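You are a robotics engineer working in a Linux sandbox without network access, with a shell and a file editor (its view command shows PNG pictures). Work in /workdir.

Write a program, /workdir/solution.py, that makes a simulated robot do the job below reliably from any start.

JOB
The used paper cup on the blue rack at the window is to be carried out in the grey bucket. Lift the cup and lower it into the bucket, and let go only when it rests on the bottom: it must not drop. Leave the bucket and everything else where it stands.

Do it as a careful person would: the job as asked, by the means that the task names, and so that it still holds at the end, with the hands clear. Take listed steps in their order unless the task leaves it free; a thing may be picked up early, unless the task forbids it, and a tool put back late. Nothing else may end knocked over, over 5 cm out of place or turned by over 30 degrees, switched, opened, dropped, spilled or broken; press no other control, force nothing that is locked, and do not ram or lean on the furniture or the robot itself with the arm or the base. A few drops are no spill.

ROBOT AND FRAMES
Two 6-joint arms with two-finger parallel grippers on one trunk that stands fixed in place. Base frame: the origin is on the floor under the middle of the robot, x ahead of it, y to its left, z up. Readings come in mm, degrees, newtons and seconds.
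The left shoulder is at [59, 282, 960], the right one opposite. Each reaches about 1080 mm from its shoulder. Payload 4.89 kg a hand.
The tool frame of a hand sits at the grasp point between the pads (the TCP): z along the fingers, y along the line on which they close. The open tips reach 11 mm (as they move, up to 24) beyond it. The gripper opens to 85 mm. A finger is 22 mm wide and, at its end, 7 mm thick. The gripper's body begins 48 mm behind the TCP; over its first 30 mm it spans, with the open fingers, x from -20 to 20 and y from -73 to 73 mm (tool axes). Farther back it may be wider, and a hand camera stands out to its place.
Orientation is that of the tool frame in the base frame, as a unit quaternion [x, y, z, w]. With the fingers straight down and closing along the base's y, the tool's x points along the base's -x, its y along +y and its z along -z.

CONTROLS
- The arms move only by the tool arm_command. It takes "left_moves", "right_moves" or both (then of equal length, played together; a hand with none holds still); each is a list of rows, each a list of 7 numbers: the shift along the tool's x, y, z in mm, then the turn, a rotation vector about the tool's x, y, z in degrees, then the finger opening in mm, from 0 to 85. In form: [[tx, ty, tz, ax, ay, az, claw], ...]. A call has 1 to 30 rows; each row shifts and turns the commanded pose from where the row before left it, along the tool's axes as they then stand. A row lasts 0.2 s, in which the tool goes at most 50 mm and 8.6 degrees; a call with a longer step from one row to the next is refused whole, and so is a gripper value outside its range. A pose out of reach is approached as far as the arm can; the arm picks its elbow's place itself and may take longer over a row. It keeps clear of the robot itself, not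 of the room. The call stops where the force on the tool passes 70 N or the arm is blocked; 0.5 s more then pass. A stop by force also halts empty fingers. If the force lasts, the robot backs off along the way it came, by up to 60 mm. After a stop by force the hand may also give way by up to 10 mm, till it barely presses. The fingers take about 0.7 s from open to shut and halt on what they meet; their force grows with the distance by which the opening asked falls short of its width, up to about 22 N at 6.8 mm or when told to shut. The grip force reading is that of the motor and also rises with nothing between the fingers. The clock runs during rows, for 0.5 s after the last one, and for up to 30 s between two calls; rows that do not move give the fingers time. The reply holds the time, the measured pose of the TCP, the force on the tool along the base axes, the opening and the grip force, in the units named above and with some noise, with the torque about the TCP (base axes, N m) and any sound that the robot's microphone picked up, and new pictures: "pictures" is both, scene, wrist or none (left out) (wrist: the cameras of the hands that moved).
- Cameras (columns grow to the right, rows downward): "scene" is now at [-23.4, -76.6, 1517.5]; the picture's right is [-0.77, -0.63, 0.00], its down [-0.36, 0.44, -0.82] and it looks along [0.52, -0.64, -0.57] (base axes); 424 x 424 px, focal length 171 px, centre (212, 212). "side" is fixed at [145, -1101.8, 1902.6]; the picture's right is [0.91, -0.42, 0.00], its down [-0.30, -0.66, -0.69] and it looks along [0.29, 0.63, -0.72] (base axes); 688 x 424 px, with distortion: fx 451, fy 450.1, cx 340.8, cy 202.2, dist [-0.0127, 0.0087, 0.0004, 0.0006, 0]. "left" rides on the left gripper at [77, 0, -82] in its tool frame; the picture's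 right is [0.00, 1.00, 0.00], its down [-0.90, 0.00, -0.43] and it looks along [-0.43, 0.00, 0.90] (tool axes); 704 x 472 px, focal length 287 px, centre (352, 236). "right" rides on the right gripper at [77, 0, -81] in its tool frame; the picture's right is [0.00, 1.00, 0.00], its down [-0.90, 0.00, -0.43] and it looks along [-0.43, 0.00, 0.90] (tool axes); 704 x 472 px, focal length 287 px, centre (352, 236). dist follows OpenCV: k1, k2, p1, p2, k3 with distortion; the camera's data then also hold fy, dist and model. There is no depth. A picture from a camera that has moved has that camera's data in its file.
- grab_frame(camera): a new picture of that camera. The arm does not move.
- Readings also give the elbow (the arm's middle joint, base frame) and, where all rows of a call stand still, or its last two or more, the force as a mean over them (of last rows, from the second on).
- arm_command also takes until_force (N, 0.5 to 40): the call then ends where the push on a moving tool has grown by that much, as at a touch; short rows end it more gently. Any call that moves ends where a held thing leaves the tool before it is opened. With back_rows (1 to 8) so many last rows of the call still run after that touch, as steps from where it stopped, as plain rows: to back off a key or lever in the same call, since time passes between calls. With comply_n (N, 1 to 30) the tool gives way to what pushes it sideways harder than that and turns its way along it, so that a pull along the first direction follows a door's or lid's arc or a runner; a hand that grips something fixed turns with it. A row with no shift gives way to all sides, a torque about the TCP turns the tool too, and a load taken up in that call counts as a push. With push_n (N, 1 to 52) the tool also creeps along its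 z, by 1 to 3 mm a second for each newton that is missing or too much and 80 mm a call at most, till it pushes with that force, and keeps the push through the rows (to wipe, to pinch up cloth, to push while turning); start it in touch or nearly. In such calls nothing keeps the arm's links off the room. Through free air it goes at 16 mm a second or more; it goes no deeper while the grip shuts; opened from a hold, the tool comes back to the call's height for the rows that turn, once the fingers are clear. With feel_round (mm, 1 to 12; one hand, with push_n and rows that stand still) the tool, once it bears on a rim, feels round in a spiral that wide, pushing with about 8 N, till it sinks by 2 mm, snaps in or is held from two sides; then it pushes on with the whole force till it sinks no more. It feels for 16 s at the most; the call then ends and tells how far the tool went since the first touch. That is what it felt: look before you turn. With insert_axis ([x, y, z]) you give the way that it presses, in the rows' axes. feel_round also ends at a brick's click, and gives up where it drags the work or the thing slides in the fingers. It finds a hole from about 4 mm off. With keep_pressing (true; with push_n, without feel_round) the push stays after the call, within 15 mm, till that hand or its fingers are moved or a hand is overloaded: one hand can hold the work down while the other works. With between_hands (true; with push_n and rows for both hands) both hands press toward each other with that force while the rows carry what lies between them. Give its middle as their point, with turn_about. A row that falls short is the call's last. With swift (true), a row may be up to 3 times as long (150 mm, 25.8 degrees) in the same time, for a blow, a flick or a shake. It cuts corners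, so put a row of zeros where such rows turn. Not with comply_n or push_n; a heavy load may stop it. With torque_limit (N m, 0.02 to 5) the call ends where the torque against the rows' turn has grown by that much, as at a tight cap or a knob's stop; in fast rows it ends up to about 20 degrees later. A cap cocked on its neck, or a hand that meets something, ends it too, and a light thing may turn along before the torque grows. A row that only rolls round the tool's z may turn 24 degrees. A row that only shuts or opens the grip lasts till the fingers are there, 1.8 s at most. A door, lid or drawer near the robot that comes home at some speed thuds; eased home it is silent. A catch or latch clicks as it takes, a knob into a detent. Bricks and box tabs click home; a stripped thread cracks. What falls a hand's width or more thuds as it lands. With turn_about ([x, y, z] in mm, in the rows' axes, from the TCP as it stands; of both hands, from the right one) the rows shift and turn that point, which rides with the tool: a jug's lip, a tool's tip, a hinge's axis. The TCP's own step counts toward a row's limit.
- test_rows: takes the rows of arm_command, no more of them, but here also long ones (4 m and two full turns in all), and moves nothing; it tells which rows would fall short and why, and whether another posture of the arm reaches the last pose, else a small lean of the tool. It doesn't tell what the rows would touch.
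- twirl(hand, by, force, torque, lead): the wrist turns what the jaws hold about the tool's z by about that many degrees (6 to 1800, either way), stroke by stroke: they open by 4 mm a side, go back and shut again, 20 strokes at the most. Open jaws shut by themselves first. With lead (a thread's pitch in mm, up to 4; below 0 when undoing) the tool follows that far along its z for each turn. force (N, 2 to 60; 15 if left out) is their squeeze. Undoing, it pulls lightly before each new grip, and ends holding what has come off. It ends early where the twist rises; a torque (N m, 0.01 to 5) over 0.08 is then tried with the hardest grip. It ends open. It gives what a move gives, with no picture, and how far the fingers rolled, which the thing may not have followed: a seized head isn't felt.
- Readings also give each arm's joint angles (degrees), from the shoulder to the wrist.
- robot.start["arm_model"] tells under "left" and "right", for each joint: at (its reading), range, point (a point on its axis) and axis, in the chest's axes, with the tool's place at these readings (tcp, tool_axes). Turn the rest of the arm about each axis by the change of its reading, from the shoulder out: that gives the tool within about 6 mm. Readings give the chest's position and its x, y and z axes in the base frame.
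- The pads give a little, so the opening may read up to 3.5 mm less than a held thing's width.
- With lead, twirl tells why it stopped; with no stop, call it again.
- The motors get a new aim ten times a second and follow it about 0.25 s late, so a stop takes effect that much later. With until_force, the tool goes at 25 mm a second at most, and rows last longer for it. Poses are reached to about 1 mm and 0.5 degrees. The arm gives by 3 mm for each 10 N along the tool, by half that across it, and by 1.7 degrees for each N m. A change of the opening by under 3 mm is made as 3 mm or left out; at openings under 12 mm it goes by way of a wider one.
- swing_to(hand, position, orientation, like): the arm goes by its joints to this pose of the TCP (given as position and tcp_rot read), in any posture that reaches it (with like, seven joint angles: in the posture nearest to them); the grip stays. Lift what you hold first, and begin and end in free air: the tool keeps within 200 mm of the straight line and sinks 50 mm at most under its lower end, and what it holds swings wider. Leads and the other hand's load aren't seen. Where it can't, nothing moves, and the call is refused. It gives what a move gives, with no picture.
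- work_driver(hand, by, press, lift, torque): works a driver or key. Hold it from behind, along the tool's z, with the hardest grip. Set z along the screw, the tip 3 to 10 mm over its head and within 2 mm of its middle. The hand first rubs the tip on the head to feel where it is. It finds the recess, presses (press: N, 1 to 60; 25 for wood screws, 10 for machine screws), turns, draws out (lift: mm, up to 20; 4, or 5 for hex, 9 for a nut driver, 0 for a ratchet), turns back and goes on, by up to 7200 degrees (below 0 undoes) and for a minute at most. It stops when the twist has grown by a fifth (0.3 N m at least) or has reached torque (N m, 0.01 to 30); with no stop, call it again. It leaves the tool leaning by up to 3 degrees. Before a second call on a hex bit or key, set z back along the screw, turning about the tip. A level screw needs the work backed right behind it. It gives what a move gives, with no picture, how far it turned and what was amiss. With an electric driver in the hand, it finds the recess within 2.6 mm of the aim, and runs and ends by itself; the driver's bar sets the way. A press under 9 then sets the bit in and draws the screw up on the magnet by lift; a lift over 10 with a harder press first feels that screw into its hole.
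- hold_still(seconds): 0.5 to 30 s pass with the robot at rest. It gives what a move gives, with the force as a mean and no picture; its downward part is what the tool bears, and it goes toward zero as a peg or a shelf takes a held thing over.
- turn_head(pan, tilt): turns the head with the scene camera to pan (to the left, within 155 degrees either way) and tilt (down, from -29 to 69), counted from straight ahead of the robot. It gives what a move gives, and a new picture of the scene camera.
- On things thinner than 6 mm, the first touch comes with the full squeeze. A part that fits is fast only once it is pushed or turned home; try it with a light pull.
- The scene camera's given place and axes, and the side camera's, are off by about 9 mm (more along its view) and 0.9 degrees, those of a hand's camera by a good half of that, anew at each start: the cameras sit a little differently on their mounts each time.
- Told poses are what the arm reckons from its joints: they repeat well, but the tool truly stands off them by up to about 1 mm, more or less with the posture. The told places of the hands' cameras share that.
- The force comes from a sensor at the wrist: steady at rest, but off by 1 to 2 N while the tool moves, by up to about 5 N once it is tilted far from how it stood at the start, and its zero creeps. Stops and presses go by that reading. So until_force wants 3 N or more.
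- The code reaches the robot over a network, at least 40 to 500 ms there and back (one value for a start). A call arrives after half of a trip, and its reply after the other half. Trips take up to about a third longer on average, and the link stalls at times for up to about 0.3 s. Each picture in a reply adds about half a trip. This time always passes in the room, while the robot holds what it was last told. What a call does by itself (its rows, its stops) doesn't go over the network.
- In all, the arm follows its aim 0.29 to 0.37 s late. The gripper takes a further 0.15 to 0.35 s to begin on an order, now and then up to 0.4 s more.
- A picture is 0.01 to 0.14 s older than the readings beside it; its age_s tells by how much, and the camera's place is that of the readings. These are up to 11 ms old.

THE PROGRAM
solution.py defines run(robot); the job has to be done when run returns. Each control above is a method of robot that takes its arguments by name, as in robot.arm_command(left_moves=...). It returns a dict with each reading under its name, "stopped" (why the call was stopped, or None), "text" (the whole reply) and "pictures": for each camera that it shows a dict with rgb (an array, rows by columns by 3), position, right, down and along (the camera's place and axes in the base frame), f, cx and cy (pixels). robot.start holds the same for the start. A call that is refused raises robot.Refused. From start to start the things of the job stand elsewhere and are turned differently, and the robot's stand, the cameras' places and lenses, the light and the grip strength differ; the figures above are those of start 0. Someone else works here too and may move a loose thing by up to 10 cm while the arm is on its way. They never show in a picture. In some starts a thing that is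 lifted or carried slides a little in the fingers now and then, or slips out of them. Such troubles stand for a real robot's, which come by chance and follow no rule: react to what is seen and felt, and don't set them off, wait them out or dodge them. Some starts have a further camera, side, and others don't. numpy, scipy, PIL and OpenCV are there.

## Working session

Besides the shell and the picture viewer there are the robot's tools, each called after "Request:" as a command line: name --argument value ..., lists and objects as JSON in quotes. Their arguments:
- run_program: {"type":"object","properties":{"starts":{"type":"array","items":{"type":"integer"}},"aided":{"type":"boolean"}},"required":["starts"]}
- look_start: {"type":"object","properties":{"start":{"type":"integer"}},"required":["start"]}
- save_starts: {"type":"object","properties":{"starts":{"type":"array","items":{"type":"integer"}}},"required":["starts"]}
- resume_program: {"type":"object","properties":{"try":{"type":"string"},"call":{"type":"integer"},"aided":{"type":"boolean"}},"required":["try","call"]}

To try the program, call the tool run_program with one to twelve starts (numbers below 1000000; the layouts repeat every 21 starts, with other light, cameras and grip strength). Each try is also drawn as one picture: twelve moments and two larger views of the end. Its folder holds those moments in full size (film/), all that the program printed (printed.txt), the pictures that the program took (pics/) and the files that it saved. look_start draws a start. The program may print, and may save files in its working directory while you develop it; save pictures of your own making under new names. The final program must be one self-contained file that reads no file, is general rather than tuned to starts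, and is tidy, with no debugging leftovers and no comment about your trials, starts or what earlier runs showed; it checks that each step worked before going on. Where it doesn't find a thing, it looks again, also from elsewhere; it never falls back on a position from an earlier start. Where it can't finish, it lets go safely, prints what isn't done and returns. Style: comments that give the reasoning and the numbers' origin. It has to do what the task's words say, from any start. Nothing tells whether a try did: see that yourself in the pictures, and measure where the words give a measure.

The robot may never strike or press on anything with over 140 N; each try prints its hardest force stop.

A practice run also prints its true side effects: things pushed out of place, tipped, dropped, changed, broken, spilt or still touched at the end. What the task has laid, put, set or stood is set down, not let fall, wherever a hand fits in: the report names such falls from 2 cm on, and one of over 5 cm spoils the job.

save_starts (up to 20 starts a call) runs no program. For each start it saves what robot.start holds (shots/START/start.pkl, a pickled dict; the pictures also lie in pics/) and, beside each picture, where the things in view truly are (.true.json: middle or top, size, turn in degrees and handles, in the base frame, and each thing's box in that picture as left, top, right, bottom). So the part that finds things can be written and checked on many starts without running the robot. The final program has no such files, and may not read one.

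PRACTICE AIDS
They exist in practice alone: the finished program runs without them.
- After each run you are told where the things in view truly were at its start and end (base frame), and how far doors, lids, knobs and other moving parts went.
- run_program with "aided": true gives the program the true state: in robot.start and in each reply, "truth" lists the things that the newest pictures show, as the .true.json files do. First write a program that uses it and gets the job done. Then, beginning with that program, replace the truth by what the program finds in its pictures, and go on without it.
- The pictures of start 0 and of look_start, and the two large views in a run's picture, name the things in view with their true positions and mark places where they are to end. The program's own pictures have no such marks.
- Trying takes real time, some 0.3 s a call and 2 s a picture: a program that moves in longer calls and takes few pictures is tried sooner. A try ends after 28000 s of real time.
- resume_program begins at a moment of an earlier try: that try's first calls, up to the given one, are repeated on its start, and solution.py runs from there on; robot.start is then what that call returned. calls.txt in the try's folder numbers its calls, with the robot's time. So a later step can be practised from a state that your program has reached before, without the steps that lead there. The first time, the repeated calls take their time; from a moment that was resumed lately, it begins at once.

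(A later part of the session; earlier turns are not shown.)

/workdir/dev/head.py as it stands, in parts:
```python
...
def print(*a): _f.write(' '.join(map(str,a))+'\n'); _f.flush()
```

```bash
cd /workdir && python3 - <<'E'
import pickle
for n in range(21):
    d=pickle.load(open(f'shots/{n}/start.pkl','rb'))
    print(n,d['left_position'],d['left_tcp_rot'],d['right_position'],d['right_tcp_rot'],d['chest position'],d['head pan, tilt'],d['arm_model']['right']['point'][0])
E
cat runs/008_start0/log.txt | head -40; python3 -c "
import pickle
L=pickle.load(open('runs/008_start0/log.pkl','rb'));print(L[-1][3]['text']);print(L[-1][3].keys())"
```

```text
0 [513.2, 282.0, 1229.0] [0.0, 1.0, 0.0, 0.0] [250.3, -296.7, 1426.0] [0.0, 1.0, 0.0, 0.0] [0.0, -0.0, 960.0] [-50.8, 34.4] [60.0, -420.0, 0.0]
1 [386.9, 28.7, 1426.5] [-0.003, 1.0, -0.003, -0.001] [320.5, -217.9, 1425.6] [0.0, 1.0, 0.0, 0.0] [-0.0, 0.1, 960.0] [-16.1, 32.5] [60.0, -420.0, 0.0]
2 [373.1, 109.4, 1425.7] [-0.002, 1.0, 0.0, 0.0] [359.3, -147.6, 1426.0] [0.0, 1.0, 0.001, 0.0] [-0.0, -0.1, 960.0] [-4.0, 27.9] [60.0, -420.0, 0.0]
3 [369.9, 117.6, 1425.8] [0.0, 1.0, 0.0, 0.0] [334.1, -196.6, 1426.1] [0.0, 1.0, 0.0, 0.0] [0.1, 0.0, 960.0] [-9.9, 35.5] [60.0, -420.0, 0.0]
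4 [380.2, 77.2, 1425.6] [-0.001, 1.0, 0.0, -0.001] [321.4, -217.6, 1425.5] [0.0, 1.0, 0.0, 0.0] [0.0, -0.0, 960.0] [-4.7, 29.3] [60.0, -420.0, 0.0]
5 [386.7, 28.6, 1425.6] [0.0, 1.0, 0.0, 0.0] [321.5, -216.9, 1425.5] [0.0, 1.0, 0.0, 0.0] [-0.0, 0.1, 959.8] [-19.6, 28.8] [60.0, -420.0, 0.0]
6 [347.3, 172.9, 1426.0] [0.0, 1.0, 0.0, 0.0] [368.4, -121.3, 1425.7] [0.0, 1.0, 0.0, 0.0] [0.1, 0.0, 960.0] [5.4, 27.9] [60.0, -420.0, 0.0]
7 [383.8, 58.0, 1425.5] [0.001, 1.0, 0.001, 0.0] [307.1, -236.3, 1425.8] [-0.002, 1.0, -0.001, 0.0] [-0.0, 0.2, 960.1] [-16.0, 30.6] [60.0, -420.0, 0.0]
8 [372.2, 108.0, 1425.8] [0.0, 1.0, -0.001, -0.001] [353.1, -160.4, 1425.8] [0.0, 1.0, 0.0, 0.0] [-0.0, -0.0, 960.1] [-0.6, 37.1] [60.0, -420.0, 0.0]
9 [349.3, 168.2, 1425.7] [0.0, 1.0, 0.0, 0.0] [367.7, -123.5, 1426.3] [0.001, 1.0, 0.0, 0.0] [-0.1, -0.0, 960.0] [-5.6, 35.5] [60.0, -420.0, 0.0]
10 [373.2, 108.6, 1449.9] [0.0, 1.0, -0.001, -0.001] [342.6, -181.8, 1425.9] [0.0, 1.0, 0.0, 0.0] [0.1, -0.1, 960.0] [-4.9, 33.3] [60.0, -420.0, 0.0]
11 [381.3, 70.7, 1426.3] [0.0, 1.0, -0.001, 0.001] [351.9, -318.2, 1425.7] [0.0, 1.0, 0.0, -0.001] [-0.0, 0.1, 959.9] [-20.9, 26.6] [60.0, -420.0, 0.0]
12 [344.4, 179.0, 1426.2] [0.0, 1.0, -0.001, 0.0] [357.1, -151.5, 1425.6] [0.0, 1.0, 0.0, 0.0] [0.0, -0.0, 960.0] [1.6, 31.0] [60.0, -420.0, 0.0]
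13 [512.8, 282.1, 1229.8] [0.0, 1.0, 0.0, 0.0] [324.9, -345.1, 1426.3] [0.001, 1.0, -0.001, 0.001] [-0.1, -0.0, 960.0] [-36.2, 33.2] [60.0, -420.0, 0.0]
14 [376.1, 98.5, 1425.7] [0.001, 1.0, 0.0, 0.001] [324.7, -212.5, 1450.1] [0.0, 1.0, 0.0, 0.0] [-0.1, 0.0, 960.1] [-17.5, 34.4] [60.0, -420.0, 0.0]
15 [386.8, 31.1, 1425.9] [0.0, 1.0, 0.0, 0.0] [341.1, -329.1, 1426.1] [0.001, 1.0, -0.001, 0.001] [-0.2, 0.1, 960.1] [-19.4, 33.4] [60.0, -420.0, 0.0]
16 [387.8, 10.9, 1425.5] [0.0, 1.0, 0.0, 0.0] [340.6, -330.1, 1425.6] [0.0, 1.0, 0.0, 0.0] [-0.1, 0.0, 960.0] [-11.9, 35.5] [60.0, -420.0, 0.0]
17 [361.0, 142.7, 1426.0] [0.0, 1.0, 0.0, 0.0] [335.9, -194.7, 1425.1] [0.0, 1.0, 0.0, -0.001] [0.1, 0.1, 960.1] [-9.2, 30.0] [60.0, -420.0, 0.0]
18 [366.1, 128.4, 1425.6] [0.0, 1.0, -0.001, -0.001] [362.2, -138.9, 1426.0] [0.0, 1.0, 0.0, 0.0] [-0.1, 0.0, 960.2] [-1.6, 26.3] [60.0, -420.0, 0.0]
19 [344.9, 178.3, 1426.0] [-0.001, 1.0, 0.001, 0.001] [370.9, -113.8, 1425.8] [0.0, 1.0, 0.0, 0.0] [0.1, -0.1, 959.9] [1.0, 38.7] [60.0, -420.0, 0.0]
20 [380.0, 80.0, 1425.9] [0.0, 1.0, 0.0, 0.0] [310.9, -232.3, 1425.4] [0.0, 1.0, 0.0, 0.0] [0.1, 0.0, 960.0] [-25.6, 31.7] [60.0, -420.0, 0.0]
2.2 left [450.7, 449.5, 1425.7] F [-0.4, -0.7, 0.4] T [0.09, -0.04, 0.02] w 85.3 0.0 stop None
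    err [ 0.7 -0.5 -0.3] 0.16
4.4 left [249.2, 599.8, 1420.7] F [-0.5, -0.2, 0.2] T [0.02, -0.05, -0.02] w 85.3 0.0 stop None
    err [-0.8 -0.2  0.7] 0.34
7.2 right [431.7, -374.6, 1293.2] F [0.0, 0.4, 0.5] T [-0.08, -0.01, -0.01] w 76.5 0.0 stop None
    err [-0.5  0.3  0.2] 0.23
9.1 right [432.6, -374.5, 1132.8] F [-0.1, 0.1, 0.4] T [-0.01, -0.02, 0.01] w 76.5 0.0 stop None
    err [ 0.4  0.4 -0.2] 0.27
    hover [('paper cup', [448.0, -416.0, 1005.0], 21.0, 84), ('bucket', [441.0, -686.0, 1102.0], 61.0, 0)]
15.3 right [433.1, -375.0, 1003.9] F [0.0, 0.6, 1.3] T [-0.07, -0.01, -0.01] w 76.5 0.1 stop None
    err [ 0.9 -0.1  0.9] 0.25
     [('paper cup', [448.0, -416.0, 1005.0], 21.0, 84), ('bucket', [441.0, -686.0, 1102.0], 61.0, 0)]
      in hand [-43.6  -0.9  -1.2] tilt 84
16.9 right [433.1, -375.0, 1004.0] F [0.1, 0.4, 1.1] T [-0.06, 0.0, -0.01] w 67.3 0.1 stop None
     [('paper cup', [448.0, -416.0, 1005.0], 21.0, 84), ('bucket', [441.0, -686.0, 1102.0], 61.0, 0)]
      in hand [-43.6  -0.9  -1.1] tilt 84
18.9 right [433.1, -375.0, 1004.0] F [0.1, 0.7, 1.2] T [-0.09, -0.01, 0.0] w 63.9 0.1 stop None
     [('paper cup', [449.0, -416.0, 1005.0], 21.0, 84), ('bucket', [441.0, -686.0, 1102.0], 61.0, 0)]
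      in hand [-44.    0.1  -1.1] tilt 84
20.8 right [433.1, -375.0, 1004.1] F [-0.1, 0.5, 1.3] T [-0.09, -0.04, -0.01] w 61.5 1.0 stop None
     [('paper cup', [449.0, -416.0, 1005.0], 21.0, 84), ('bucket', [441.0, -686.0, 1102.0], 61.0, 0)]
      in hand [-44.    0.1  -1. ] tilt 84
23.3 right [433.0, -375.1, 1003.5] F [0.3, 0.4, 1.3] T [-0.05, 0.03, -0.02] w 68.0 0.0 stop stopped in row 1 (right hand): the held thing left the tool; the commanded pose is now the measured one
     [('paper cup', [449.0, -417.0, 1005.0], 22.0, 84), ('bucket', [441.0, -686.0, 1102.0], 61.0, 0)]
      in hand [-44.8   0.1  -1.6] tilt 84
24.8 right [431.4, -374.9, 1063.0] F [0.5, -0.5, 0.2] T [0.09, 0.09, -0.03] w 58.8 1.7 stop None
    err [-0.8  0.   0. ] 0.28
     [('paper cup', [448.0, -417.0, 1064.0], 22.0, 84), ('bucket', [441.0, -686.0, 1102.0], 61.0, 0)]
      in hand [-45.3   0.6  -1. ] tilt 84
27.2 right [432.5, -374.7, 1303.4] F [0.5, 0.7, -0.3] T [-0.11, 0.09, -0.01] w 58.8 1.5 stop None
    err [0.3 0.2 0.4] 0.37
     [('paper cup', [450.0, -417.0, 1304.0], 22.0, 84), ('bucket', [441.0, -686.0, 1102.0], 61.0, 0)]
      in hand [-45.8   0.9  -0.7] tilt 84
30.2 right [433.0, -374.6, 1303.1] F [0.5, 0.6, -0.3] T [-0.1, 0.09, -0.01] w 58.8 1.5 stop None
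    err [0.8 0.3 0.1] 0.38
     [('paper cup', [479.0, -374.0, 1304.0], 91.0, 85), ('bucket', [441.0, -686.0, 1102.0], 61.0, 0)]
      in hand [-46.    0.7  -1.2] tilt 85
32.5 right [432.9, -375.2, 1333.0] F [-0.1, -1.0, 0.7] T [0.12, -0.05, -0.11] w 58.8 1.7 stop None
    err [ 0.7 -0.3  0. ] 0.65
     [('paper cup', [469.0, -375.0, 1305.0], 90.0, 124), ('bucket', [441.0, -686.0, 1102.0], 61.0, 0)]
clock: 55.4
left_position: [249.2, 600.1, 1420.6]
left_tcp_rot: [-0.259, 0.966, 0.0, 0.002]
left_ft_force: [-0.4, 0.2, -0.5]
left_ft_torque: [-0.04, -0.03, 0.01]
left_gripper_width: 85.3
left_gripper_force: 0.0
left_joint angles: [-74.6, -18.0, 0.0, 58.5, 40.6, 89.9, -44.6]
left_elbow: [31.9, 292.2, 1364.0]
right_position: [361.8, -395.1, 1153.1]
right_tcp_rot: [0.568, 0.823, 0.003, 0.002]
right_ft_force: [0.2, 0.7, 0.2]
right_ft_torque: [-0.07, 0.03, 0.0]
right_gripper_width: 80.9
right_gripper_force: 0.1
right_joint angles: [-21.8, -30.6, 0.0, 110.5, 80.2, 89.7, 47.4]
right_elbow: [-138.0, -333.0, 1325.9]
right joints allow a turn about the tool's z of: [120.0, -220.0]
chest position: [0.0, -0.0, 960.0]
chest axes: [[1.0, 0.0, 0.0], [0.0, 1.0, 0.0], [0.0, 0.0, 1.0]]
head pan, tilt: [-50.8, 34.4]
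dict_keys(['stopped', 'text', 'clock', 'left_position', 'left_tcp_rot', 'left_ft_force', 'left_ft_torque', 'left_gripper_width', 'left_gripper_force', 'left_joint angles', 'left_elbow', 'right_position', 'right_tcp_rot', 'right_ft_force', 'right_ft_torque', 'right_gripper_width', 'right_gripper_force', 'right_joint angles', 'right_elbow', "right joints allow a turn about the tool's z of", 'chest position', 'chest axes', 'head pan, tilt', 'truth'])
```

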